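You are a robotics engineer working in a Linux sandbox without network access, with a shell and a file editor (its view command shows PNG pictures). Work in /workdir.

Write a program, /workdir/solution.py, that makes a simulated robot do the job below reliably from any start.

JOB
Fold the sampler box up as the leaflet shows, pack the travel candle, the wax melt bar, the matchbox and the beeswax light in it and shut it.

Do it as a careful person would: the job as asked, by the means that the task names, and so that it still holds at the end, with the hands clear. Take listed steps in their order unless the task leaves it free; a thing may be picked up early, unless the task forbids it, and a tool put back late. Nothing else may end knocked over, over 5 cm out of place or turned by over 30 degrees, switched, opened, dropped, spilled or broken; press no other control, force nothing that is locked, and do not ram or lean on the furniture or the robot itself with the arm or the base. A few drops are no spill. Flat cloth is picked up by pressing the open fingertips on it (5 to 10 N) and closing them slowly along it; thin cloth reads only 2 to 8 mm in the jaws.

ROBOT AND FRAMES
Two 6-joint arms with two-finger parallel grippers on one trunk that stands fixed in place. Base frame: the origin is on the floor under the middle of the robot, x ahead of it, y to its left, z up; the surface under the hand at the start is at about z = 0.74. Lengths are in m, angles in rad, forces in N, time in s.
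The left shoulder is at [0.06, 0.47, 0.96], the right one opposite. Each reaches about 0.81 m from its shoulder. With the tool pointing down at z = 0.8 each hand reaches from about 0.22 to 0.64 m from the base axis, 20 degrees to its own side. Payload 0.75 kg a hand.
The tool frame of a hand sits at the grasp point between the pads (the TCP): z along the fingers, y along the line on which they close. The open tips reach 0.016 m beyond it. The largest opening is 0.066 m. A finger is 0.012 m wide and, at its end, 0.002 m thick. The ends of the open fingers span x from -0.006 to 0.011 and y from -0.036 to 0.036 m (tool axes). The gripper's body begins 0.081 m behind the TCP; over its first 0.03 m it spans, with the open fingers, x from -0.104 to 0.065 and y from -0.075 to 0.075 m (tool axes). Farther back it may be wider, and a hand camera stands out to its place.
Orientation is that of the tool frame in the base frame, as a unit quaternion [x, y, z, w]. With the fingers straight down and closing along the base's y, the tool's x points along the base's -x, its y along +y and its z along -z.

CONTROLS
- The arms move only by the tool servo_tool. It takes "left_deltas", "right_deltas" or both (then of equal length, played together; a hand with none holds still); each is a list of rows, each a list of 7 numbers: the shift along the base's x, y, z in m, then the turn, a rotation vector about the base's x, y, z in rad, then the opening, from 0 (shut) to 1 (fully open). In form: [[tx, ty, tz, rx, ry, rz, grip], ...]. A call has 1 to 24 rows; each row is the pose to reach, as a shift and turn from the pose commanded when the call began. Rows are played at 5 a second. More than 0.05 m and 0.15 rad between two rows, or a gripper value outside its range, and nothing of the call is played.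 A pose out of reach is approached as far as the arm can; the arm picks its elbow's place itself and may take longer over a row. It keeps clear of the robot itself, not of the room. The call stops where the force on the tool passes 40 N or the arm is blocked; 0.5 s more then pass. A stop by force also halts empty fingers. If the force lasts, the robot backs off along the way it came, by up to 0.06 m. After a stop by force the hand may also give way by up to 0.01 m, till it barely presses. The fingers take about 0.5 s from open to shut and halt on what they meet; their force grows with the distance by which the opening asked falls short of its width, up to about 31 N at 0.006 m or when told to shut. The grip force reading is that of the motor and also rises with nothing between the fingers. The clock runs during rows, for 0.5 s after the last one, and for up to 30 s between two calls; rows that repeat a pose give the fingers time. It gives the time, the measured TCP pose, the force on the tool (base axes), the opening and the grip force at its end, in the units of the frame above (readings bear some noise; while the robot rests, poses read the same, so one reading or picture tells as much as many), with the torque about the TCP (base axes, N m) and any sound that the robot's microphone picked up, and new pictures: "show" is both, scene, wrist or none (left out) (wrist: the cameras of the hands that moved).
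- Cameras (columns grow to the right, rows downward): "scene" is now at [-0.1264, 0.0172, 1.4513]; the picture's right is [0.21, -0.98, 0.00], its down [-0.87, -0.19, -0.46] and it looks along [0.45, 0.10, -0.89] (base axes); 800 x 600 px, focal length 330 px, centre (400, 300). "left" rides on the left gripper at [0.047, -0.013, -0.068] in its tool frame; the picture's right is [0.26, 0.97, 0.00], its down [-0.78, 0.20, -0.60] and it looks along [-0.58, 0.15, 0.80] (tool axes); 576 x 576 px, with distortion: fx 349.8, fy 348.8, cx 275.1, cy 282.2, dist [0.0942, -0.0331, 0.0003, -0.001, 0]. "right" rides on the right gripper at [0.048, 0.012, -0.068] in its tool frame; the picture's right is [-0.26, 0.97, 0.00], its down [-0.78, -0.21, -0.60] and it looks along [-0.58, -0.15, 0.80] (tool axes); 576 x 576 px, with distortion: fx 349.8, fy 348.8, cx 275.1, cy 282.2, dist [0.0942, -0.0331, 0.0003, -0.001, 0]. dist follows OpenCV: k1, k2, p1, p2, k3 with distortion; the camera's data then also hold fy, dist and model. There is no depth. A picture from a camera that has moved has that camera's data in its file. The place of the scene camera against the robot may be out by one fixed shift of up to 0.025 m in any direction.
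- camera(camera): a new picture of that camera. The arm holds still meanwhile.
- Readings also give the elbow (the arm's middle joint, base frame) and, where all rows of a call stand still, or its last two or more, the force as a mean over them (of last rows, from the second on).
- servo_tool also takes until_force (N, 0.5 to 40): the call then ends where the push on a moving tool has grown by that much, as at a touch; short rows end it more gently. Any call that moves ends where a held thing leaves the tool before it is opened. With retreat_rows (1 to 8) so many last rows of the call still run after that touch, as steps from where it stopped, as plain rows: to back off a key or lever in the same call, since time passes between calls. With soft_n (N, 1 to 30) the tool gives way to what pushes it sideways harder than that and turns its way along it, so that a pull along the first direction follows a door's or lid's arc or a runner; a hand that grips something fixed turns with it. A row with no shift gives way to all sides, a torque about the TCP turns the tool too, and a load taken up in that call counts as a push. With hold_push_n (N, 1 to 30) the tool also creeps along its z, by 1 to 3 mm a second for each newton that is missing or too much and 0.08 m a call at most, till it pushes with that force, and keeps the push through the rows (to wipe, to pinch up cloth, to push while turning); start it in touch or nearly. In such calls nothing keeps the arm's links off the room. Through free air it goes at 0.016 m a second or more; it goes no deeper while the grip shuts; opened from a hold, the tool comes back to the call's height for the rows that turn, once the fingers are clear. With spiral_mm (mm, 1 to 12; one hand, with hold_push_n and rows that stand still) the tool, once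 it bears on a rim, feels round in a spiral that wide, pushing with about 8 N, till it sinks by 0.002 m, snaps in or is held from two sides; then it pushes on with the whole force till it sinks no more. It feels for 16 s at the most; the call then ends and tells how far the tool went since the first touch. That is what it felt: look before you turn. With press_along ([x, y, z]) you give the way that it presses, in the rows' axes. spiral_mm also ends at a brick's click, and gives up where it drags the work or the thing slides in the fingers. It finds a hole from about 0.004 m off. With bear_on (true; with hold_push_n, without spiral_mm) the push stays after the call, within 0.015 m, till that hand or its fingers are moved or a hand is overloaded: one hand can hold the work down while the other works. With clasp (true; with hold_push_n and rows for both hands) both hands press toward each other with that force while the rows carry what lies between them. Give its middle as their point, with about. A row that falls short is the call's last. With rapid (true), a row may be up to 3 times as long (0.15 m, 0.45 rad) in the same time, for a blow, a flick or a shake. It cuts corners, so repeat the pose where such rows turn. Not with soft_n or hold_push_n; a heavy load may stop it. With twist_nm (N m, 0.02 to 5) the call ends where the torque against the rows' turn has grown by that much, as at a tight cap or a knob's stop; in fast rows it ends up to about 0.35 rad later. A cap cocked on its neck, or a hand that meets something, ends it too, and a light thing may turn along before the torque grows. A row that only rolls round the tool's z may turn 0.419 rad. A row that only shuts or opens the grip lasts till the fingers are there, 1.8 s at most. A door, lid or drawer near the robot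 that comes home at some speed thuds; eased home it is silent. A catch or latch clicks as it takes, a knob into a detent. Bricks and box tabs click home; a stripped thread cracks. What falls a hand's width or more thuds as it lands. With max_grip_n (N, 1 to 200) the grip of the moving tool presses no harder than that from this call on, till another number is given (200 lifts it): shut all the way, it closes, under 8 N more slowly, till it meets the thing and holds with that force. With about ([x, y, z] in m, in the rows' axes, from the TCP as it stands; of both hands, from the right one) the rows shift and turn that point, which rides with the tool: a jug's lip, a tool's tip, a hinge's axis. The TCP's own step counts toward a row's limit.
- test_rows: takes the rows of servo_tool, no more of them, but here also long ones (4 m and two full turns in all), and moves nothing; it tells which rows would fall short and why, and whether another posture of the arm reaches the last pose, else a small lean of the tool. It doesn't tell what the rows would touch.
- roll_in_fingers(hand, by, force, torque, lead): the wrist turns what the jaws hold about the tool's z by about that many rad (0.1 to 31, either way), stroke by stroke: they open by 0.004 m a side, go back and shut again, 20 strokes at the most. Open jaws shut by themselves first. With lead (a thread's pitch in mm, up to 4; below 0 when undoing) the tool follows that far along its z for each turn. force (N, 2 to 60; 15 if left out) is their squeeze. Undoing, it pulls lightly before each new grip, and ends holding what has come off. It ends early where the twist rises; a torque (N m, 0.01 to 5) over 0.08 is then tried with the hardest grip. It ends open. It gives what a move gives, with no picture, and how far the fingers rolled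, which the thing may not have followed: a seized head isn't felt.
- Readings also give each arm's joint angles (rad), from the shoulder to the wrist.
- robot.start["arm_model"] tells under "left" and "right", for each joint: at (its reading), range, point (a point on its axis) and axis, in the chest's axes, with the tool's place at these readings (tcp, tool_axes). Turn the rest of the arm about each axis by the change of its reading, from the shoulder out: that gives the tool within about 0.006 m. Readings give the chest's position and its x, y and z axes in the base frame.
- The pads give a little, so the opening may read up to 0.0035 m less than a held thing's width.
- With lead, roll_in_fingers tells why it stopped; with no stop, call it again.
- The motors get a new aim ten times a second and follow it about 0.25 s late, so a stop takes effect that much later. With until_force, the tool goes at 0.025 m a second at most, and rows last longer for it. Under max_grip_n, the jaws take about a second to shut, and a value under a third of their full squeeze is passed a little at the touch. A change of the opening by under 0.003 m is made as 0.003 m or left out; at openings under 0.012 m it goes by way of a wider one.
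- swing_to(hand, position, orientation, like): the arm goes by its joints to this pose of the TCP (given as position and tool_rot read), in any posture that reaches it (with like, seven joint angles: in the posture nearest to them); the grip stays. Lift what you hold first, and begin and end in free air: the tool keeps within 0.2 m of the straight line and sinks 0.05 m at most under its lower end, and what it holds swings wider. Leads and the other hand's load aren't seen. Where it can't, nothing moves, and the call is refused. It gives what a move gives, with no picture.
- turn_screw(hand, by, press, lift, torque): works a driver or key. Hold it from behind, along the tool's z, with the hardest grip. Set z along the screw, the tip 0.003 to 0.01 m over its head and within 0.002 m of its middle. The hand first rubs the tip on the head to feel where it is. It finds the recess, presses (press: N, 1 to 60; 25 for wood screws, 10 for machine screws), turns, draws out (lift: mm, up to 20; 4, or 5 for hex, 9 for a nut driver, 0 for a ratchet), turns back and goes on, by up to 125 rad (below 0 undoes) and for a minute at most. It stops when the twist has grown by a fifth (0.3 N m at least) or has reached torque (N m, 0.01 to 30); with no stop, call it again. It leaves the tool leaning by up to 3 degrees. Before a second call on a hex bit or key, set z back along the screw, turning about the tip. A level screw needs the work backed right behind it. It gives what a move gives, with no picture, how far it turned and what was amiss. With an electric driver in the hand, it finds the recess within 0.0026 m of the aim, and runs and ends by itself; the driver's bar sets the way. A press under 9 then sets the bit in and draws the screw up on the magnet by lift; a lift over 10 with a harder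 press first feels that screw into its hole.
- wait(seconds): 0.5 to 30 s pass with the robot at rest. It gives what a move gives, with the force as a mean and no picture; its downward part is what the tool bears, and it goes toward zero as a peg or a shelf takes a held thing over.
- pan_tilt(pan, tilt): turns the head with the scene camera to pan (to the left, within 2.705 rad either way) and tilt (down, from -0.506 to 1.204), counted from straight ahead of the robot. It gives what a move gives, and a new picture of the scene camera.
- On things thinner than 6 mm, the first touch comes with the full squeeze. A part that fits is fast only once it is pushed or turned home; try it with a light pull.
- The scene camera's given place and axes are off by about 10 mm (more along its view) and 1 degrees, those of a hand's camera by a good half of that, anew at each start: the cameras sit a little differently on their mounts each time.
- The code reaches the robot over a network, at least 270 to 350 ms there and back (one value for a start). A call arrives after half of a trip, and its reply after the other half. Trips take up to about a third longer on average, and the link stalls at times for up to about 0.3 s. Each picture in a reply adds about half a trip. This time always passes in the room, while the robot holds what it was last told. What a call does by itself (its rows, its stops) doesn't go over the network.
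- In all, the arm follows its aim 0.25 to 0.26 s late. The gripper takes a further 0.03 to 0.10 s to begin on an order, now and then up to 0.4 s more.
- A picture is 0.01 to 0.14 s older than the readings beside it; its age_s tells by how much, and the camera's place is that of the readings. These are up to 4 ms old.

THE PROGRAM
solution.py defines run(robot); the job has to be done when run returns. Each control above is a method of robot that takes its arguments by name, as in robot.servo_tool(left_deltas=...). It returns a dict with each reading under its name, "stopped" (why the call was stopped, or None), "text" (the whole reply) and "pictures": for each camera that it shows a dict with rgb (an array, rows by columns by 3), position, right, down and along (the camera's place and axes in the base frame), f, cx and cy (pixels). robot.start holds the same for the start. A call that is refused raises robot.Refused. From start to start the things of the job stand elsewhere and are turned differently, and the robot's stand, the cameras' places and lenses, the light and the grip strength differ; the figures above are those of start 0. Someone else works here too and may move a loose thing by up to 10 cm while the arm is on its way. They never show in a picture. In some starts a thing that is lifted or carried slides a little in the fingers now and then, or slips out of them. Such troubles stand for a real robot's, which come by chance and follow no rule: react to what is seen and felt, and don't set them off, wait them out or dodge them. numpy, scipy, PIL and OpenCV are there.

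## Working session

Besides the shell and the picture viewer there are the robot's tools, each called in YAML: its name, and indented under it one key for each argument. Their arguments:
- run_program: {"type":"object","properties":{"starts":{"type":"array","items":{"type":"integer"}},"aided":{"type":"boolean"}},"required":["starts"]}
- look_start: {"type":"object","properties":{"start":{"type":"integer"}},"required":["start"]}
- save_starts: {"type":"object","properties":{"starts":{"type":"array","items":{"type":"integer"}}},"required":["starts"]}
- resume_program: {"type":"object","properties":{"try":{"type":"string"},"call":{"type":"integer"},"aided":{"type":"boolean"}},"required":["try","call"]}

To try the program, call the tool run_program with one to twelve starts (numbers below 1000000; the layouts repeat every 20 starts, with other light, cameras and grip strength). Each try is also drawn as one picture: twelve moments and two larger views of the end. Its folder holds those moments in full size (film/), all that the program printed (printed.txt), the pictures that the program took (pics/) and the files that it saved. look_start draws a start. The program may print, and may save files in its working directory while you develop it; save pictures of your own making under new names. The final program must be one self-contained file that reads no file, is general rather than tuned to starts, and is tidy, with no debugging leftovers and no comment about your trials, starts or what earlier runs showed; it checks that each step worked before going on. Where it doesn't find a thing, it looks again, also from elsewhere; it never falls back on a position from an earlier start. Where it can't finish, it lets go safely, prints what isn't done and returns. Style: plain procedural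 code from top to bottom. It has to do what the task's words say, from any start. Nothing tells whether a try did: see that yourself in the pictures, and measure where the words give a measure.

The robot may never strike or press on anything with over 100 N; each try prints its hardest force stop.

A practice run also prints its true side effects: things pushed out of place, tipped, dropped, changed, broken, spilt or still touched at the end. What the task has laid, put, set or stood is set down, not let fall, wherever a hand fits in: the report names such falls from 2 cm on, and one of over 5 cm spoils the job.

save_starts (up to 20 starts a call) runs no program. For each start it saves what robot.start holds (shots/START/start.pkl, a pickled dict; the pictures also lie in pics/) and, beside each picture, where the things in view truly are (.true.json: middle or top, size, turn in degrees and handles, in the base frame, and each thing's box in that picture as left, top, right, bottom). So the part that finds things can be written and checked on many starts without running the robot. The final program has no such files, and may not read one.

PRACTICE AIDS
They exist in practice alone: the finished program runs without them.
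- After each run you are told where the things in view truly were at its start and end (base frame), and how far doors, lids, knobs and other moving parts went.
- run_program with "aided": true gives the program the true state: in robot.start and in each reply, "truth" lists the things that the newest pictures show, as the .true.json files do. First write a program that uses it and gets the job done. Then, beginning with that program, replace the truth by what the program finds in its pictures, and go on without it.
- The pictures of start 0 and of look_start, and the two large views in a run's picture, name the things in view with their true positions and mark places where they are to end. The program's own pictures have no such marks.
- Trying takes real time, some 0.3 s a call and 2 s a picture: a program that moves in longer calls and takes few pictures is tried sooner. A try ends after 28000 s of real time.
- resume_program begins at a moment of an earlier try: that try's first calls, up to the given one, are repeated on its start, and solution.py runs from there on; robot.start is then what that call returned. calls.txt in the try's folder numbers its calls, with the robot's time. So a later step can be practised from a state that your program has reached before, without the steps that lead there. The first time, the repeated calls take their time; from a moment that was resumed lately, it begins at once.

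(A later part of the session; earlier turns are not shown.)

```bash
cd /workdir; ls; ls runs | tail -5; wc -l dev/*.py; cat dev/core.py
```

```text
dev
pics
runs
shots
solution.py
start0
027_start2
028_start2
029_start2
030_start2
031_start2
  134 dev/act.py
  112 dev/clear.py
   28 dev/common.py
  239 dev/core.py
   44 dev/dbg.py
   30 dev/ex.py
   25 dev/kin.py
   21 dev/mont.py
   61 dev/mot.py
   18 dev/t1.py
   18 dev/t10.py
   10 dev/t11.py
   21 dev/t12.py
   15 dev/t13.py
   13 dev/t14.py
   18 dev/t2.py
   68 dev/t3.py
   21 dev/t4.py
   24 dev/t5.py
   31 dev/t6.py
   20 dev/t7.py
   56 dev/t8.py
   13 dev/t9.py
  355 dev/vis.py
 1395 total
import numpy as np
import cv2
from scipy.ndimage import map_coordinates
from scipy.optimize import least_squares
from scipy.spatial.transform import Rotation

HANDS = ("left", "right")
TABLE = 0.74
OPENING = 0.0659
DOWN = np.diag([-1.0, 1.0, -1.0])
UP = np.array([0.0, 0.0, 1.0])
JOINTS = [0, 1, 3, 4, 5, 6]
STIFFNESS = np.array([80.0, 220.0, 220.0, 15.0, 80.0, 12.0])
S = {}


class Failed(Exception):
    """A step could not be done."""


# ---------------------------------------------------------------- geometry

def unit(v):
    v = np.asarray(v, float)
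    return v / np.linalg.norm(v, axis=-1, keepdims=True)


def rot(vector):
    return cv2.Rodrigues(np.asarray(vector, float))[0]


def rotvec(R):
    return Rotation.from_matrix(R).as_rotvec()


def turn(axis, degrees):
    return rot(unit(axis) * np.radians(degrees))


def tool(along, x_hint):
    """Tool orientation with the fingers pointing along a direction."""
    z = unit(along)
    x = unit(np.asarray(x_hint, float) - z * (z @ x_hint))
    return np.c_[x, np.cross(z, x), z]


# ---------------------------------------------------------------- arms

def forward(hand, q):
    """Tool position and axes, joint points and joint axes for six joint angles."""
    m = S["arm"][hand]
    R, t, points, axes = np.eye(3), np.zeros(3), [], []
    for point, axis, angle in zip(m["point"], m["axis"], q - m["at"]):
        points.append(R @ point + t)
        axes.append(R @ axis)
        step = rot(axis * angle)
        t = t + R @ (point - step @ point)
        R = R @ step
    return R @ m["tcp"] + t, R @ m["axes"], np.array(points), np.array(axes)


def inverse(hand, q, p, R):
    """Joint angles near q for a tool pose, and how far they fall short."""
    low, high = S["arm"][hand]["range"].T
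    for _ in range(40):
        p1, R1, points, axes = forward(hand, q)
        error = np.r_[p - p1, 0.2 * cv2.Rodrigues(R @ R1.T)[0].ravel()]
        if np.linalg.norm(error) < 5e-5:
            break
        jac = np.vstack([np.cross(axes, p1 - points).T, 0.2 * axes.T])
        step = jac.T @ np.linalg.solve(jac @ jac.T + 1e-5 * np.eye(6), error)
        q = np.clip(q + step * min(1.0, 0.25 / (np.abs(step).max() + 1e-12)), low, high)
    return q, np.linalg.norm(error)


def joint_lead(hand, q, side):
    """How far each joint's command has to lead it against friction and sag."""
    p, _, points, axes = forward(hand, q)
    lever = 0.4 * (points[1] + points[2]) + 0.35 * (points[2] + points[4]) + 0.45 * (points[4] + p) - 2.4 * points[1]
    load = 9.81 * axes[1] @ np.cross(UP, lever)
    lead = side * np.array([0.003, 0.0085 + 0.0016 * abs(load), 0.009, 0.0032, 0.0055, 0.0033]) * S["friction"][hand]
    lead[1] -= 0.0034 * load
    return lead


def joints(hand):
    """Measured joint angles, refined by the finer pose reading."""
    q = np.array(S["reply"][hand + "_joint angles"])[JOINTS]
    R = Rotation.from_quat(S["reply"][hand + "_tool_rot"]).as_matrix()
    return inverse(hand, q, np.array(S["reply"][hand + "_position"]), R)[0]


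def true_pose(hand, q):
    p, R = forward(hand, q)[:2]
    return p + S["shift"][hand], S["twist"][hand] @ R


def pose(hand):
    """Where the tool is."""
    return true_pose(hand, joints(hand))


def goal(hand):
    """Where the tool was last sent."""
    return true_pose(hand, S["goal"][hand])


def solve(hand, q, p, R):
    return inverse(hand, q, p - S["shift"][hand], S["twist"][hand].T @ R)


def pushing(hand, where, force, torque=np.zeros(3)):
    """Where to send the tool so that, held up at a pose, its fingertips push with a force and a torque."""
    q = solve(hand, S["goal"][hand], *where[:2])[0]
    p, R, points, axes = forward(hand, q)
    return true_pose(hand, q + (np.cross(axes, p + 0.016 * R[:, 2] - points) @ force + axes @ torque) / STIFFNESS) + where[2:]


def call(name, **arguments):
    S["reply"] = {**S["reply"], **getattr(S["robot"], name)(**arguments)}
    S["calls"] += 1
    return S["reply"]


def begin(robot):
    start = robot.start
    S.update(robot=robot, reply=start, calls=0, arm={}, shift={}, twist={}, goal={}, command={}, side={},
             grip={}, mount={}, given={}, friction={}, miss={}, holding={})
    chest = np.array(start["chest position"])
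    for hand in HANDS:
        m = start["arm_model"][hand]
        S["arm"][hand] = dict(point=np.array(m["point"])[JOINTS] + chest, axis=unit(np.array(m["axis"])[JOINTS]),
                              at=np.array(m["at"])[JOINTS], range=np.array(m["range"])[JOINTS] + [0.04, -0.04],
                              tcp=np.array(m["tcp"]) + chest, axes=Rotation.from_matrix(np.array(m["tool_axes"]).T).as_matrix())
        S["shift"][hand], S["twist"][hand], S["friction"][hand] = np.zeros(3), np.eye(3), 1.0
        S["grip"][hand] = min(1.0, start[hand + "_width"] / OPENING)
        anchor(hand, np.zeros(6))
        picture, (p, R) = start["pictures"][hand], pose(hand)
        S["given"][hand] = ((picture["position"] - p) @ R, R.T @ camera_axes(picture))


def camera_axes(picture):
    return Rotation.from_matrix(np.c_[picture["right"], picture["down"], picture["along"]]).as_matrix()


def anchor(hand, side):
    """Take the measured posture as the one that the present command stands for."""
    S["side"][hand] = side
    S["goal"][hand] = q = joints(hand)
    S["command"][hand] = q + joint_lead(hand, q, side)


def between(a, b, step=0.03):
    """Poses on the straight way from a to b, without a."""
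    shift, vector = b[0] - a[0], rotvec(b[1] @ a[1].T)
    n = int(max(np.linalg.norm(shift) / step, np.linalg.norm(vector) / min(0.12, 8 * step))) + 1
    return [(a[0] + shift * k / n, rot(vector * k / n) @ a[1]) for k in range(1, n + 1)]


def plan(hand, path):
    """Joint commands for a path, each joint led by its friction in the way that it is about to go."""
    q = held = S["goal"][hand]
    side, grip, steps = S["side"][hand], S["grip"][hand], []
    for point in path:
        target, short = solve(hand, q, point[0], point[1])
        if short > 0.002:
            raise Failed(f"the {hand} hand cannot reach {np.round(point[0], 3)}")
        moving = ((np.abs(target - held) > 0.0012) | ((target - held) * side > 0)) & (hand not in S["holding"])
        side, held = np.where(moving, np.sign(target - held), side), np.where(moving, target, held)
        if not steps:
            steps.append((q + joint_lead(hand, q, side), q, side, grip))
        q, grip = target, point[2] if len(point) > 2 else grip
        steps.append((q + joint_lead(hand, q, side), q, side, grip))
    return steps


def schedule(paths):
    """Rows short enough for the controls, in which the hands pass the points of their paths together."""
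    plans = {hand: plan(hand, path) for hand, path in paths.items()}
    last, rows = {hand: (S["command"][hand], S["goal"][hand]) for hand in plans}, []
    for index in range(max(len(steps) for steps in plans.values())):
        aims, n = {hand: steps[min(index, len(steps) - 1)] for hand, steps in plans.items()}, 1
        for hand, aim in aims.items():
            (p0, R0), (p1, R1) = forward(hand, last[hand][0])[:2], forward(hand, aim[0])[:2]
            n = max(n, 1 + int(max(np.linalg.norm(p1 - p0) / 0.046, np.linalg.norm(rotvec(R1 @ R0.T)) / 0.138,
                                   np.abs(aim[0] - last[hand][0]).max() / 0.25)))
        for k in np.arange(1, n + 1) / n:
            rows.append({hand: (*[a + (b - a) * k for a, b in zip(last[hand][:2], aim)], *aim[2:]) for hand, aim in aims.items()})
        last = aims
    return rows


def drive(paths, touch=False, show=None, **options):
    """Play a path for one hand or both; with touch the arms may be left pressing on something."""
    rows = schedule(paths)
    for first in range(0, len(rows), 24):
        arguments = dict(options, **({"show": show} if show and first + 24 >= len(rows) else {}))
        for hand in paths:
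            p0, R0 = forward(hand, S["command"][hand])[:2]
            deltas = arguments[hand + "_deltas"] = []
            for row in rows[first:first + 24]:
                S["command"][hand], S["goal"][hand], S["side"][hand], S["grip"][hand] = row[hand]
                p, R = forward(hand, S["command"][hand])[:2]
                deltas.append([float(v) for v in (*(p - p0), *rotvec(R @ R0.T), S["grip"][hand])])
        if call("servo_tool", **arguments)["stopped"]:
            print("stopped:", S["reply"]["stopped"])
            for hand in HANDS:
                anchor(hand, np.zeros(6))
            return False
    S["miss"].update({hand: pose(hand)[0] - goal(hand)[0] for hand in paths})
    if not touch:
        for hand in paths:
            anchor(hand, S["side"][hand])
    return True


def move(hand, p, R=None, grip=None, step=0.03, **options):
    """Straight move of the tool."""
    start = goal(hand)
    path = between(start, (np.asarray(p, float), start[1] if R is None else R), step)
    if grip is not None:
        path = [point + (grip,) for point in path]
    return drive({hand: path}, **options)


def shift(hand, by, **options):
    return move(hand, goal(hand)[0] + by, **options)


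def place(hand, where, within=0.001):
    """Move through free air and correct what the arm missed."""
    for _ in range(4):
        move(hand, *where)
        if np.linalg.norm(pose(hand)[0] - where[0]) < within:
            break


def set_grip(hand, opening, rows=3, **options):
    return drive({hand: [goal(hand) + (opening,)] * rows}, touch=True, **options)
```

```bash
cd /workdir; cat dev/vis.py
```

```text
from core import *

# ---------------------------------------------------------------- cameras

def project(view, points):
    """Pixels of points, for a view with its position p and axes R."""
    local = (np.asarray(points, float) - view["p"]) @ view["R"]
    depth = np.maximum(local[..., 2], 1e-3)
    x, y = local[..., 0] / depth, local[..., 1] / depth
    k1, k2, p1, p2, k3 = view["dist"]
    r2 = np.minimum(x * x + y * y, 1.8)
    gain = 1 + r2 * (k1 + r2 * (k2 + r2 * k3))
    x, y = x * gain + 2 * p1 * x * y + p2 * (r2 + 2 * x * x), y * gain + p1 * (r2 + 2 * y * y) + 2 * p2 * x * y
    return np.stack([x, y], -1) * view["focal"] + view["centre"]


def make_view(picture):
    rgb = cv2.GaussianBlur(picture["rgb"].astype(np.float32), (0, 0), 0.7)
    soft = cv2.GaussianBlur(rgb, (0, 0), 0.7)
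    return dict(rgb=picture["rgb"], light=np.log(rgb.mean(2) + 12), grey=rgb.mean(2),
                warm=(soft[..., 0] - soft[..., 2]) / (soft[..., 0] + soft[..., 2] + 16),
                p=np.array(picture["position"], float), R=camera_axes(picture),
                focal=np.array([picture["f"], picture.get("fy", picture["f"])]), centre=np.array([picture["cx"], picture["cy"]]),
                dist=np.array(picture.get("dist", np.zeros(5)), float))


def sample(image, pixels, outside=0.0):
    return map_coordinates(image, [pixels[..., 1], pixels[..., 0]], order=1, cval=outside)


def normals(view, points, along, outward):
    """Pixels of edge points and the edges' outward normals in the picture."""
    pixels = project(view, points)
    tangent = project(view, points + 5e-4 * along) - pixels
    normal = unit(np.c_[tangent[:, 1], -tangent[:, 0]] + 1e-9)
    away = project(view, points + 5e-4 * outward) - pixels
    return pixels, normal * np.where((normal * away).sum(1) < 0, -1.0, 1.0)[:, None]


def peak(score, offsets, reach):
    """Offset and height of each row's best peak, nearer ones preferred."""
    rows = np.arange(len(score))
    best = np.clip((score * np.exp(-(offsets / (1.3 * reach)) ** 2)).argmax(1), 2, len(offsets) - 3)
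    height = score[rows, best]
    weight = np.stack([np.maximum(score[rows, best + k] - 0.5 * height, 0) for k in range(-2, 3)], 1) + 1e-9
    return offsets[best] + 0.5 * (weight @ np.arange(-2, 3)) / weight.sum(1), height


def finger_outline(width):
    """Points, directions and outward hints along the silhouette of both fingertips, in tool axes."""
    rows = []
    for sign in (1, -1):
        y = width * 500
        for a, b, n in (([7.9, y + 2.1, 16], [13.2, y + 11.95, -9], 14), ([7.9, y, 16], [-2, y, 16], 7),
                        ([-2, y, 16], [-10.3, y + 2.1, -9], 14)):
            a, b = np.array(a) * [1, sign, 1], np.array(b) * [1, sign, 1]
            for point in np.linspace(a, b, n + 2)[1:-1]:
                rows.append(np.r_[point / 1000, unit(b - a), unit(point - [3, sign * (y + 3), 4])])
    rows = np.array(rows)
    return rows[:, :3], rows[:, 3:6], rows[:, 6:]


def fit_mount(view, width):
    """The camera's place on the hand, from the fingertips in its picture (view in tool axes)."""
    points, along, outward = finger_outline(width)

    def moved(x):
        return dict(view, p=view["p"] + x[3:], R=rot(x[:3]) @ view["R"])

    def contrast(pixels, normal, gap):
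        inner, outer = sample(view["light"], pixels - gap * normal), sample(view["light"], pixels + gap * normal)
        return np.clip(outer - inner, -0.2, 0.6) * (inner < np.log(110))

    grid = np.stack(np.meshgrid(*[np.arange(-0.018, 0.0181, 0.0012)] * 3), -1).reshape(-1, 3)
    pixels, normal = normals(view, points, along, outward)
    votes = contrast(project(view, points[None, ::2] - grid[:, None]), normal[::2], 4).sum(1)
    x = np.r_[0, 0, 0, grid[votes.argmax()]]
    for reach in (6, 4, 3, 2):
        pixels, normal = normals(moved(x), points, along, outward)
        offsets = np.arange(-reach - 1, reach + 1.1, 0.5)
        line = pixels[:, None] + normal[:, None] * offsets[:, None]
        offset, height = peak(sample(view["grey"], line + normal[:, None]) - sample(view["grey"], line - normal[:, None]), offsets, reach)
        found, good = pixels + normal * offset[:, None], height > 8
        result = least_squares(lambda x: np.r_[((project(moved(x), points) - found) * normal).sum(1)[good], x[:3] / 0.015],
                               x, loss="soft_l1", f_scale=0.5, x_scale=0.01)
        x = result.x
    agree = (np.abs(result.fun[:-3]) < 0.7).sum() / len(points)
    return (moved(x)["p"], moved(x)["R"]), agree


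def block(near, far):
    """Points along the edges of a block between two rectangles, each given as x from, x to, y from, y to and z in mm."""
    ends = [[(x0, y0, z), (x1, y0, z), (x1, y1, z), (x0, y1, z)] for x0, x1, y0, y1, z in (near, far)]
    return np.linspace(*np.array(ends) / 1000, 10).reshape(-1, 3)


FINGER = [block((-2, 7.9, 0, 2.1, 16), (-26, 22, 5, 28, -50)), block((-24, 24, 4, 25, -44), (-30, 30, 4, 25, -56)),
          block((-30, 30, 4, 25, -56), (-22, 22, 3, 24, -81))]
PALM = [block((-26, 26, -76, 76, -81), (-26, 26, -76, 76, -108)), block((-48, 28, -28, 28, -92), (-48, 28, -28, 28, -200)),
        block((26, 65, -24, 24, -76), (26, 65, -24, 24, -102)), block((-130, -48, -22, 22, -100), (-130, -48, -22, 22, -148))]


def arm_parts(hand, fingers_only=False):
    """Convex pieces that cover an arm, as points in the base frame."""
    q, half = joints(hand), S["reply"][hand + "_width"] / 2
    p, R = true_pose(hand, q)
    parts = [(points + [0, half, 0]) * [1, s, 1] for points in FINGER for s in (1, -1)]
    parts = [p + points @ R.T for points in parts + ([] if fingers_only else PALM)]
    shoulder, elbow, wrist = forward(hand, q)[2][[1, 2, 4]]
    cube = block((-40, 40, -40, 40, -40), (-40, 40, -40, 40, 40))
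    return parts + ([] if fingers_only else [np.vstack([cube + a, cube + b]) for a, b in ((shoulder, elbow), (elbow, wrist))])


def hand_view(hand, fresh=True):
    """A picture of a hand's camera, placed by the calibrated mount and pose."""
    if fresh:
        call("camera", camera=hand)
    view = make_view(S["reply"]["pictures"][hand])
    given_p, given_R = S["given"][hand]
    if hand not in S["mount"]:
        mount, agree = fit_mount(dict(view, p=given_p, R=given_R), S["reply"][hand + "_width"])
        if agree < 0.8:
            raise Failed(f"the {hand} camera does not show the fingertips clearly")
        S["mount"][hand] = mount
    R = view["R"] @ given_R.T
    p, R = view["p"] - R @ given_p + S["shift"][hand], S["twist"][hand] @ R
    view.update(p=p + R @ S["mount"][hand][0], R=R @ S["mount"][hand][1], tcp=p)
    return view


# ---------------------------------------------------------------- the box

# The box frame lies on the table under the middle of the bottom: y points to the lid, z up.
CARD = 0.0028
SIDE_X, WALL_Y, EAR_Y, WALL_TOP, LID_Y, FLAP_Y, WING_X = 0.0864, 0.0815, 0.0782, 0.1308, 0.1306, 0.2835, 0.0821
SIDE_HEIGHT, WALL_WIDTH = 0.0496, 0.0068


def make_panels():
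    """Each panel's parent, hinge point, hinge axis and outline in the flat blank (parents first)."""
    def mirrored(half):
        return half + [(-x, y) for x, y in half[::-1]]

    panels = {
        "bottom": (None, (0, 0), (1, 0), mirrored([(86.4, -81.5), (86.4, 81.5)])),
        "front": ("bottom", (0, -81.5), (-1, 0), mirrored([(88.2, -130.8), (88.2, -85.5), (86.4, -81.5)])),
        "top": ("front", (0, -130.8), (-1, 0), mirrored([(86, -137.6), (88.2, -130.8)])),
        "inner": ("top", (0, -137.6), (-1, 0), mirrored([(30.1, -185.8), (32.1, -188.8), (63.3, -188.8), (65.3, -185.8),
                                                       (81.2, -185.8), (84.2, -137.6)])),
        "back": ("bottom", (0, 81.5), (1, 0), mirrored([(86.7, 81.5), (86.7, 130.6)])),
        "lid": ("back", (0, 130.6), (1, 0), mirrored([(82.1, 130.6), (82.1, 283.5)])),
        "flap": ("lid", (0, 283.5), (1, 0), mirrored([(77.8, 283.5), (65.7, 324.9)])),
    }
    for s in (1, -1):
        for name, parent, point, axis, outline in (
                ("side", "bottom", (86.4, 0), (0, -s), [(86.4, -78.2), (136, -78.2), (136, 78.2), (86.4, 78.2)]),
                ("front ear", ("side", s), (0, -78.2), (-1, 0), [(90.1, -139.4), (123.9, -139.4), (134.1, -119.4), (134.1, -78.2), (90.1, -78.2)]),
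                ("back ear", ("side", s), (0, 78.2), (1, 0), [(90.1, 78.2), (134.1, 78.2), (134.1, 114.6), (124, 134.5), (90.1, 134.5)]),
                ("wing", "lid", (82.1, 0), (0, -s), [(82.1, 136), (90, 138.2), (96, 141.9), (106.8, 152.7), (115.8, 166.9), (123.3, 182.2),
                                                     (123.3, 261.3), (82.1, 277.8)])):
            panels[name, s] = (parent, (s * point[0], point[1]), axis, [(s * x, y) for x, y in outline][::s])
    return {name: dict(parent=parent, point=np.r_[np.array(point) / 1000, CARD / 2], axis=np.r_[axis, 0.0], outline=np.array(outline) / 1000)
            for name, (parent, point, axis, outline) in panels.items()}


PANELS = make_panels()
NAMES = list(PANELS)


def make_edges():
    """Points along all panel edges: panel, the panel whose hinge the edge is (or -1), place, direction."""
    slots = [np.array([(s * 29.3, -78.2), (s * 29.3, -73.6), (s * 66.1, -73.6), (s * 66.1, -78.2)][::s]) / 1000 for s in (1, -1)]
    rows = []
    for index, name in enumerate(NAMES):
        hinges = [k for k, other in enumerate(NAMES) if k and (other == name or PANELS[other]["parent"] == name)]
        for outline in [PANELS[name]["outline"]] + (slots if name == "bottom" else []):
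            for a, b in zip(outline, np.roll(outline, -1, 0)):
                n = max(1, int(np.linalg.norm(b - a) / 0.003))
                for k in range(n):
                    point = a + (b - a) * (k + 0.5) / n
                    on = [h for h in hinges if abs(np.cross(PANELS[NAMES[h]]["axis"], np.r_[point, 0] - PANELS[NAMES[h]]["point"])[2]) < 2e-4]
                    rows.append((index, on[0] if on else -1, *point, CARD / 2, *unit(b - a), 0))
    rows = np.array(rows)
    return rows[:, 0].astype(int), rows[:, 1].astype(int), rows[:, 2:5], rows[:, 5:8]


EDGES = make_edges()


def box_frame():
    x, y, yaw = S["box"]
    return np.array([x, y, TABLE]), rot([0, 0, yaw])


def fold(angles):
    """Rotation and shift of every panel from the flat blank into the base frame."""
    origin, axes = box_frame()
    frames = {None: (axes, origin)}
    for name, panel in PANELS.items():
        R, t = frames[panel["parent"]]
        step = rot(panel["axis"] * np.radians(angles.get(name, 0.0)))
        frames[name] = (R @ step, t + R @ (panel["point"] - step @ panel["point"]))
    return np.array([frames[name][0] for name in NAMES]), np.array([frames[name][1] for name in NAMES])


def hidden(eye, points, own, frames):
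    """Which points lie behind another panel."""
    covered = np.zeros(len(points), bool)
    for index, name in enumerate(NAMES):
        a, b = (eye - frames[1][index]) @ frames[0][index], (points - frames[1][index]) @ frames[0][index]
        face = CARD if a[2] > CARD / 2 else 0.0
        k = (face - a[2]) / (b[:, 2] - a[2] + 1e-12)
        hit = a[:2] + k[:, None] * (b[:, :2] - a[:2])
        outline = cv2.convexHull(PANELS[name]["outline"].astype(np.float32))[:, 0]
        sides = unit(np.roll(outline, -1, 0) - outline)
        depth = (sides[:, 0] * (hit[:, 1:] - outline[:, 1]) - sides[:, 1] * (hit[:, :1] - outline[:, 0])).min(1)
        covered |= (own != index) & (k > 0) & (np.abs(b[:, 2] - face) > 0.001) & (k < 1) & (depth > -0.001)
    return covered


def visible_edges(view, angles):
    """The edges that a view should show: panel, place on the flat blank, pixel, normal, and whether a dark cut face lies beside."""
    panel, hinge, flat, along = EDGES
    frames = fold(angles)
    R, t = frames[0][panel], frames[1][panel]
    outward = np.cross(along, UP)
    sight = np.einsum("nij,ni->nj", R, view["p"] - t) - flat
    face = np.sign(sight[:, 2])
    bend = np.where(hinge < 0, 0.0, np.array([angles.get(name, 0.0) for name in NAMES])[hinge])
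    inset = np.where(face > 0, np.tan(np.radians(np.clip(bend, 0, 110)) / 2), 0) * CARD / 2
    flat = flat + UP * (face * CARD / 2)[:, None] - outward * inset[:, None]
    points = np.einsum("nij,nj->ni", R, flat) + t
    pixels, normal = normals(view, points, np.einsum("nij,nj->ni", R, along), np.einsum("nij,nj->ni", R, outward))
    distance = np.linalg.norm(sight, axis=1)
    cut = (hinge < 0) & ((sight * outward).sum(1) / distance ** 2 * CARD * view["focal"][0] > 0.8)
    size = np.array(view["grey"].shape[::-1])
    keep = ((hinge < 0) | (bend > 25)) & (np.abs(sight[:, 2]) > 0.1 * distance) & np.all((pixels > 4) & (pixels < size - 5), 1)
    keep &= ((points - view["p"]) @ view["R"][:, 2] > 0.02) & ~hidden(view["p"], points, panel, frames)
    return panel[keep], flat[keep], pixels[keep], normal[keep], cut[keep], hinge[keep] >= 0


def edge_score(view, pixels, normal, cut, gap=1.0):
    """How much the picture looks like the end of a card face at these pixels."""
    inner, outer = pixels - gap * normal, pixels + gap * normal
    step = sample(view["light"], inner, 4.5) - sample(view["light"], outer, 4.5)
    warm = sample(view["warm"], pixels - (gap + 1) * normal)
    score = np.where(cut, step, np.abs(step)) + 3 * np.maximum(warm - sample(view["warm"], outer + normal), 0)
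    return score * (warm > view["card"]) * (sample(view["arm"], outer, 1.0) < 0.5)


def mark_arms(view, own=None):
    """Note where the robot covers the picture, and how warm the card's colour is at least."""
    mask = np.zeros(view["grey"].shape, np.uint8)
    for hand in HANDS:
        for points in arm_parts(hand, hand == own):
            depth = (points - view["p"]) @ view["R"][:, 2]
            if (depth > 0.006).sum() > 2:
                outline = cv2.convexHull(np.clip(project(view, points[depth > 0.006]), -9000, 9000).astype(np.int32))
                cv2.fillConvexPoly(mask, outline, 1)
                margin = 4 if hand == own else 3 + 0.008 * view["focal"][0] / max(depth.mean(), 0.08)
                cv2.polylines(mask, [outline], True, 1, int(2 * margin))
    view["arm"] = mask.astype(np.float32)
    warm = view["warm"][(mask == 0) & (view["grey"] > 50)]
    view["card"] = 0.35 * np.percentile(warm, 90) + 0.65 * min(0.03, np.percentile(warm, 10)) if len(warm) else 0.1


def corrected(view, x):
    """A view turned about its tool and shifted."""
    pivot, R = view.get("tcp", view["p"]), rot(x[:3])
    return dict(view, p=pivot + x[3:6] + R @ (view["p"] - pivot), R=R @ view["R"])


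def fit_box(view, known, free, start, slack, reaches, ignore=()):
    """Fit the view's pose and some hinge angles to the card's edges.

    Returns the correction of the view (turn about the tool, shift), the angles and the share of edges found."""
    prior = np.r_[0.01, 0.01, 0.01 + 3 * slack[1], slack[1], slack[1], slack[0], [10.0] * len(free)]

    def unpack(x):
        return corrected(view, x), {**known, **{name: known.get(name, 0.0) + change for name, change in zip(free, x[6:])}}

    x = np.r_[start[:6], np.zeros(len(free))]
    for reach in reaches:
        panel, flat, pixels, normal, cut, crease = visible_edges(*unpack(x))
        if len(panel) < 12:
            return x, dict(known), 0.0, {}
        offsets = np.arange(-reach - 1, reach + 1.1, 0.5)
        score = edge_score(view, pixels[:, None] + normal[:, None] * offsets[:, None], normal[:, None], cut[:, None])
        offset, height = peak(score, offsets, reach)
        found = pixels + normal * offset[:, None]
        weight = np.clip((height - 0.05) / 0.15, 0, 1) * np.where(crease, 0.4, 1.0) * ~np.isin(panel, ignore)

        def misfit(x):
            moved, angles = unpack(x)
            R, t = fold(angles)
            return ((project(moved, np.einsum("nij,nj->ni", R[panel], flat) + t[panel]) - found) * normal).sum(1)

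        for _ in range(4):
            error = misfit(x)
            jac = np.stack([(misfit(x + d) - error) / 0.01 for d in np.diag(prior) * 0.01], 1)
            w = weight / (1 + (error / (0.3 * reach)) ** 2) / (0.6 * reach) ** 2
            x = x - prior * np.linalg.solve(jac.T @ (jac * w[:, None]) + np.eye(len(x)), jac.T @ (w * error) + x / prior)
    clear = (sample(view["arm"], pixels) < 0.5) & ~crease & ~np.isin(panel, ignore)
    hit = clear & (weight > 0) & (np.abs(misfit(x)) < 1.2)
    seen = {name: (int(hit[panel == k].sum()), int(clear[panel == k].sum())) for k, name in enumerate(NAMES)}
    view["fit"] = (pixels, hit, clear)
    return x, unpack(x)[1], hit.sum() / max(clear.sum(), 20), seen


def family(names):
    """Indices of these panels and of all that hang on them."""
    found = []
    for index, name in enumerate(NAMES):
        if name in names or (index and NAMES.index(PANELS[name]["parent"]) in found):
            found.append(index)
    return found


def scan_angle(view, angles, name, low, high):
    """The angle of one hinge that explains the picture best."""
    members, tried, votes = family([name]), np.arange(low, high + 0.1, 2.0), []
    for angle in tried:
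        panel, _, pixels, normal, cut, crease = visible_edges(view, {**angles, name: angle})
        use = np.isin(panel, members) & ~crease & (sample(view["arm"], pixels) < 0.5)
        line = pixels[use, None] + normal[use, None] * np.arange(-2.0, 2.1)[:, None]
        score = edge_score(view, line, normal[use, None], cut[use, None]).max(1, initial=0)
        votes.append((np.clip((score - 0.05) / 0.15, 0, 1) - 0.35).sum())
    return tried[np.argmax(votes)]


def look(hand, unknown=None, free=(), fresh=True, first=False, still=False):
    """Look at the box with a hand's camera and correct the box's place, its angles and the hand's pose.

    Unknown gives the range to search for hinges that may stand anywhere; free names those that are roughly known."""
    view, unknown = hand_view(hand, fresh), unknown or {}
    mark_arms(view, hand)
    slack, reaches = ((0.015, 0.015), (30, 22, 15, 10, 6, 4, 3, 2)) if first else ((0.004, 0.01), (24, 16, 10, 6, 4, 3, 2))
    x, angles, share, seen = fit_box(view, S["angles"], (), np.zeros(6), slack, reaches, family(unknown))
    for name, (low, high) in unknown.items():
        angles[name] = scan_angle(corrected(view, x), angles, name, low, high)
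    free = list(unknown) + list(free)
    if free:
        x, angles, share, seen = fit_box(view, angles, free, x, slack, (8, 5, 3, 2))
    S["debug"](hand, view, x, angles, share, seen, free)
    if share < 0.4:
        return None
    S["angles"] = angles
    twist, move_by = x[:3].copy(), x[3:6].copy()
    if not (first or still):
        centre = S["box"][:2] - view["tcp"][:2] - move_by[:2]
        S["box"] = np.r_[view["tcp"][:2] + rot([0, 0, -twist[2]])[:2, :2] @ centre, S["box"][2] - twist[2]]
        twist[2], move_by[:2] = 0, 0
    S["shift"][hand] = S["shift"][hand] + move_by
    S["twist"][hand] = rot(twist) @ S["twist"][hand]
    return seen
```

```bash
cd /workdir; cat dev/act.py dev/ex.py dev/dbg.py; cat solution.py
```

```text
from vis import *

# ---------------------------------------------------------------- moves in the box frame

X, Y = np.array([1.0, 0.0, 0.0]), np.array([0.0, 1.0, 0.0])


def slant(toward_x, toward_y, camera_side):
    """Tool orientation with the fingers pointing down, leaning by so many degrees toward x and y."""
    return tool([np.tan(np.radians(toward_x)), np.tan(np.radians(toward_y)), -1], camera_side)


def lean(heading, degrees):
    """Tool orientation with both fingertips level, leaning toward a heading (degrees from x) and the camera on the other side."""
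    way = np.array([np.cos(np.radians(heading)), np.sin(np.radians(heading)), 0])
    return tool(polar(way, degrees - 90), -way)


def tip_corners(opening):
    half = opening * OPENING / 2
    return np.array([(x, s * y, 0.016) for x in (-0.002, 0.0079) for y in (half, half + 0.0021) for s in (1, -1)])


def at(point, R, opening=0.0, lead=None):
    """Tool pose with the fingertips over a point of the box frame and their lowest corner at its height.

    With lead, the low corner that lies farthest that way takes the place of the tips' middle."""
    corners = tip_corners(opening) @ R.T
    offset = corners.mean(0) if lead is None else corners[(corners @ (lead - UP)).argmax()].copy()
    offset[2] = corners[:, 2].min()
    origin, axes = box_frame()
    return origin + axes @ (point - offset), axes @ R


def spot(name, point, angles):
    """Where a point of the flat blank lies in the box frame once the hinges are turned."""
    origin, axes = box_frame()
    R, t = fold({**S["angles"], **angles})
    return (R[NAMES.index(name)] @ point + t[NAMES.index(name)] - origin) @ axes


def outward(name):
    """The way from a panel's hinge to its free edge in the flat blank."""
    return np.cross(UP, PANELS[name]["axis"])


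def polar(out, degrees):
    a = np.radians(degrees)
    return out * np.cos(a) + UP * np.sin(a)


def travel(hand, where, opening=None, height=0.11):
    """Go to a pose by way of a height that clears the card."""
    start, path = goal(hand), []
    way = [start] + [(np.r_[p[:2], max(p[2], TABLE + height)], R) for p, R in (start, where)] + [where]
    for index in range(3):
        if index == 1 or abs(way[index][0][2] - way[index + 1][0][2]) > 1e-3:
            grip = S["grip"][hand] if index == 0 or opening is None else opening
            path += [point + (grip,) for point in between(way[index], way[index + 1])]
    drive({hand: path})


def push(hand, stroke, tag="", **options):
    """Play poses, each with the force (box frame) that the hand is to exert there; a holding hand pushes back."""
    axes = box_frame()[1]
    paths = {hand: [pushing(hand, where, axes @ force) for where, force in stroke]}
    for other, (held, down) in S["holding"].items():
        paths[other] = []
        for where, force in stroke:
            back = -0.8 * axes @ (force * [1, 1, 0])
            paths[other].append(pushing(other, held, back - down * UP, np.cross(where[0] - held[0], back) * UP))
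    done = drive(paths, touch=True, show=S.get("show") if tag else None, **options)
    if tag:
        for hand in paths: S["rep"](hand, tag)
    return done


def hold(hand, point, R, force=14.0):
    """Press a flat panel on the table with the open fingertips."""
    travel(hand, at(point + 0.05 * UP, R, 1), 1)
    look(hand)
    place(hand, at(point + 0.004 * UP, R, 1))
    push(hand, [(at(point, R, 1), 0 * UP), (at(point, R, 1), -force * UP)])
    S["holding"] = {hand: (at(point, R, 1), force)}


def let_go():
    holding, S["holding"] = S["holding"], {}
    for hand in holding:
        drive({hand: [pose(hand), (pose(hand)[0] + 0.03 * UP, pose(hand)[1])]})


def withdraw(hand, way):
    """Take the push off a hand and draw it away (box frame)."""
    p, R = pose(hand)
    push(hand, [((p + box_frame()[1] @ way * share, R), 0 * UP) for share in (0, 0.4, 1)])
    anchor(hand, S["side"][hand])


def pry(hand, name, edge, R, bends, squeeze, lift):
    """Crease flat card: press a fingertip against a panel's cut edge and carry the edge up by friction."""
    out, slope = outward(name), sum(bends.values())

    def tip(gap, height=0.0, part=0.0):
        return at(spot(name, edge, {key: part * angle for key, angle in bends.items()}) + gap * out + height * UP, R, 1, out)

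    def load(part):
        return -squeeze * polar(out, slope * part) + lift * min(1, 1.5 * part) * polar(out, slope * part + 90)

    travel(hand, tip(0.008, 0.02), 1, 0.06)
    place(hand, tip(0.008, 0.003))
    push(hand, [(tip(0.008), 0 * UP)] + [(tip(gap), share * load(0) - 5 * UP) for gap, share in ((0.006, 0), (0.003, 0.2), (0, 0.5), (0, 1))], "in")
    push(hand, [(tip(0, 0, part), load(part)) for part in (0.02, 0.08, 0.17, 0.28, 0.4, 0.52, 0.64, 0.76, 0.88, 1)], "pried")
    withdraw(hand, 0.02 * polar(out, 45))


def sweep(hand, name, edge, R, end, moment, dwell=1):
    """Push a lifted panel over with the shut fingers."""
    out, start = outward(name), S["angles"][name]
    face = 111.5 - np.degrees(np.arctan2(-R[:, 2] @ out, -R[2, 2]))

    def tip(angle, gap=0.0):
        point = spot(name, edge, {name: angle}) - 0.009 * polar(out, max(angle, face)) + gap * out
        return at(np.r_[point[:2], max(point[2], 0.002)], R, 0, -out)

    def load(angle):
        lever = (edge - PANELS[name]["point"]) @ out - np.interp(angle, (90, 110), (0, 0.009))
        across = moment * min(0.02 * (angle - start), 0.22 + angle / 170) / lever
        return across * (polar(out, angle + 90) - max(0.0, 1 / np.tan(np.radians(max(angle, 30)))) * polar(out, angle))

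    travel(hand, tip(start, 0.012), 0, 0.08)
    place(hand, tip(start, 0.005), 0.002)
    push(hand, [(tip(angle), load(angle)) for angle in [*np.linspace(start, end, 14)] + [end] * dwell], "swept")
    withdraw(hand, 0.04 * polar(out, 65))
from dbg import *
from act import *
def W(p): o,B=box_frame(); return o+B@np.asarray(p,float)
def V(*a): return np.array(a,float)/1000
def dev(): S.update(debug=debug,rep=rep,show='wrist')
def setup(robot):
    begin(robot); dev(); S['angles']={}; S['box']=true_box(); S['miss']={}
    yaw=S['box'][2]
    S['front']='left' if np.cos(yaw)<0 else 'right'; S['back']='right' if S['front']=='left' else 'left'; S['near']=1 if np.cos(yaw)<0 else -1
    f,b=S['front'],S['back']
    drive({f:[p+(1,) for p in between(goal(f),at(V(0,-190,145),slant(0,0,-Y)))],b:[p+(1,) for p in between(goal(b),at(V(0,200,145),slant(0,0,Y)))]})
    call('pan_tilt',pan=0.0,tilt=1.0)
    look(f,first=True); look(b,first=True)
    return f,b,S['near']
def resume(robot,run,tag):
    restore(robot,run,tag); dev(); return S['front'],S['back'],S['near']
def park(*hands,z=130):
    for h in hands: travel(h,at(V(0,220*own(h),z),slant(0,-10*own(h),Y*own(h))),1)
def own(h): return 1 if h==S['back'] else -1
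def peek(tag=''):
    call('camera',camera='scene'); print('  ',tag,tstr())
def sync():
    call('camera',camera='scene'); S['angles'].update(true_angles())
def guarded(fn):
    import traceback
    def run(robot):
        try: fn(robot)
        except Exception as e: print('ERR',repr(e),[f'{t.name}:{t.lineno}' for t in traceback.extract_tb(e.__traceback__)][1:6])
        save('z')
    return run
import pickle, os, glob, copy
from vis import *
def short(n): return n if isinstance(n,str) else n[0].replace('front ','f').replace('back ','b')+('+' if n[1]>0 else '-')
TRUE={'front':'front wall','top':'wall top','inner':'inner wall','back':'back wall','lid':'lid','flap':'lid flap'}
for s,w in ((1,'right'),(-1,'left')):
    TRUE.update({('side',s):w+' side',('front ear',s):w+' front ear',('back ear',s):w+' back ear',('wing',s):w+' lid wing'})
def fm(v,n=1): return '('+' '.join(f'{a:.{n}f}' for a in v)+')'
def truth():
    return {x['name'].replace('sampler box ',''):x for x in S['reply'].get('truth',[])}
def true_angles():
    t=truth(); return {k:t[v]['now'] for k,v in TRUE.items() if v in t}
def true_box():
    t=truth().get('sampler box')
    return t and np.r_[t['centre'][:2],np.radians(t['yaw'])]
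def tstr():
    t=truth()
    if not t: return ''
    b=t.get('sampler box',dict(centre=[0,0,0.741],yaw=0,tilt=0))
    return 'TRUE '+' '.join(f'{short(k)}={v:.0f}' for k,v in true_angles().items() if abs(v)>1.5)+f" box={fm(np.array(b['centre'])*1000-[0,0,741],0)} {b['yaw']:.0f}"+(f" tilt={b['tilt']}" if b['tilt'] else '')
def debug(hand,view,x,angles,share,seen,free):
    print(f"#{S['calls']} look {hand[0]} {share:.2f} rot={fm(np.degrees(x[:3]))} d={fm(x[3:6]*1000)}",
          ' '.join(f'{short(k)}={angles[k]:.0f}{list(seen.get(k,()))}' for k in free),tstr())
    im=(255*(view['rgb'][:,:,::-1]/255.)**0.8).astype(np.uint8).copy()
    cv2.drawContours(im,cv2.findContours(view['arm'].astype(np.uint8),cv2.RETR_LIST,cv2.CHAIN_APPROX_NONE)[0],-1,(255,0,255),1)
    if 'fit' in view:
        for u,h,c in zip(*view['fit']): cv2.circle(im,tuple(u.round().astype(int)),1,(0,200,0) if h else (0,0,255) if c else (255,128,0),-1)
    cv2.imwrite(f"fit{S['calls']:03d}{hand[0]}.jpg",im)
    keep={k:v for k,v in view.items() if k in('rgb','p','R','focal','centre','dist','tcp')}; keep['arm']=view['arm'].astype(np.uint8); keep['card']=view['card']
    os.makedirs('views',exist_ok=True)
    pickle.dump((keep,dict(S['angles']),S['box'].copy(),free,true_angles(),true_box()),open(f"views/{S['calls']:03d}{hand[0]}.pkl",'wb'))
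def inbox(p):
    o,B=box_frame(); return fm((p-o)@B*1000)
def rep(h,tag=''):
    if S.get("quiet") and tag in S["quiet"]: return
    r=S['reply']; p,R=pose(h); g=goal(h)
    tip=p+R@S.get('off',{}).get(h,[0.003,0,0.016])
    print(f"#{S['calls']} {tag} {h[0]} tip={inbox(tip)} miss={fm(S['miss'].get(h,np.zeros(3))@box_frame()[1]*1000)} F={fm(np.array(r[h+'_contact_force'])@box_frame()[1],0)} w={r[h+'_width']*1000:.1f}",
          [l for l in r['text'].split('\n') if not l.startswith(('left_','right_','chest','head','time')) and 'joints allow' not in l and not l.startswith('stop')] or '', tstr() if h not in S['holding'] and S.get('show') else '')
def save(tag):
    pickle.dump({k:v for k,v in S.items() if k not in('robot','reply','debug','rep')},open(f"state_{tag}.pkl",'wb'))
    print(f"== saved {tag} at call {S['calls']} t={S['reply']['time']}")
def restore(robot,run,tag):
    S.update(pickle.load(open(glob.glob(f'/workdir/runs/{run}*')[0]+f'/state_{tag}.pkl','rb')))
    S.update(robot=robot,reply=robot.start,debug=debug); S.setdefault('holding',{})
import sys; sys.path.insert(0,'/workdir/dev')
from ex import *
@guarded
def run(robot):
    f,b,n=resume(robot,'028','a')
    s=n; name=('side',s)
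    w,h=b,f; o=own(w); y=25; ty=18
    R=slant(-8*s,-ty*o,Y*o); R2=slant(-3*s,-ty*o,Y*o)
    hold(h,V(-45*s,y-o*30,2.8),lean(92,26))
    travel(w,at(V(105*s,y+o*75,80),R,1),1); look(w,{name:(0,60)})
    out=outward(name)
    def tip(angle,gap=0.0):
        point=spot(name,V(136*s,y,0),{name:angle})-0.009*polar(out,max(angle,108))+gap*out
        return at(np.r_[point[:2],max(point[2],0.002)],R2,0,-out)
    a0=S['angles'][name]
    travel(w,tip(a0,0.012),0,0.08); place(w,tip(a0,0.005))
    for a,F in ((70,0),(90,0),(110,0),(130,0),(130,1.5),(130,3),(130,4.5)):
        push(w,[(tip(t),F*polar(out,t+90)) for t in np.linspace(a0,a,4)[1:]]); a0=a
        call('camera',camera=w); rep(w,f'cmd {a} {F}')
        if true_angles().get(name,0)>131: break
    withdraw(w,0.04*polar(out,65)); peek('rest')
```

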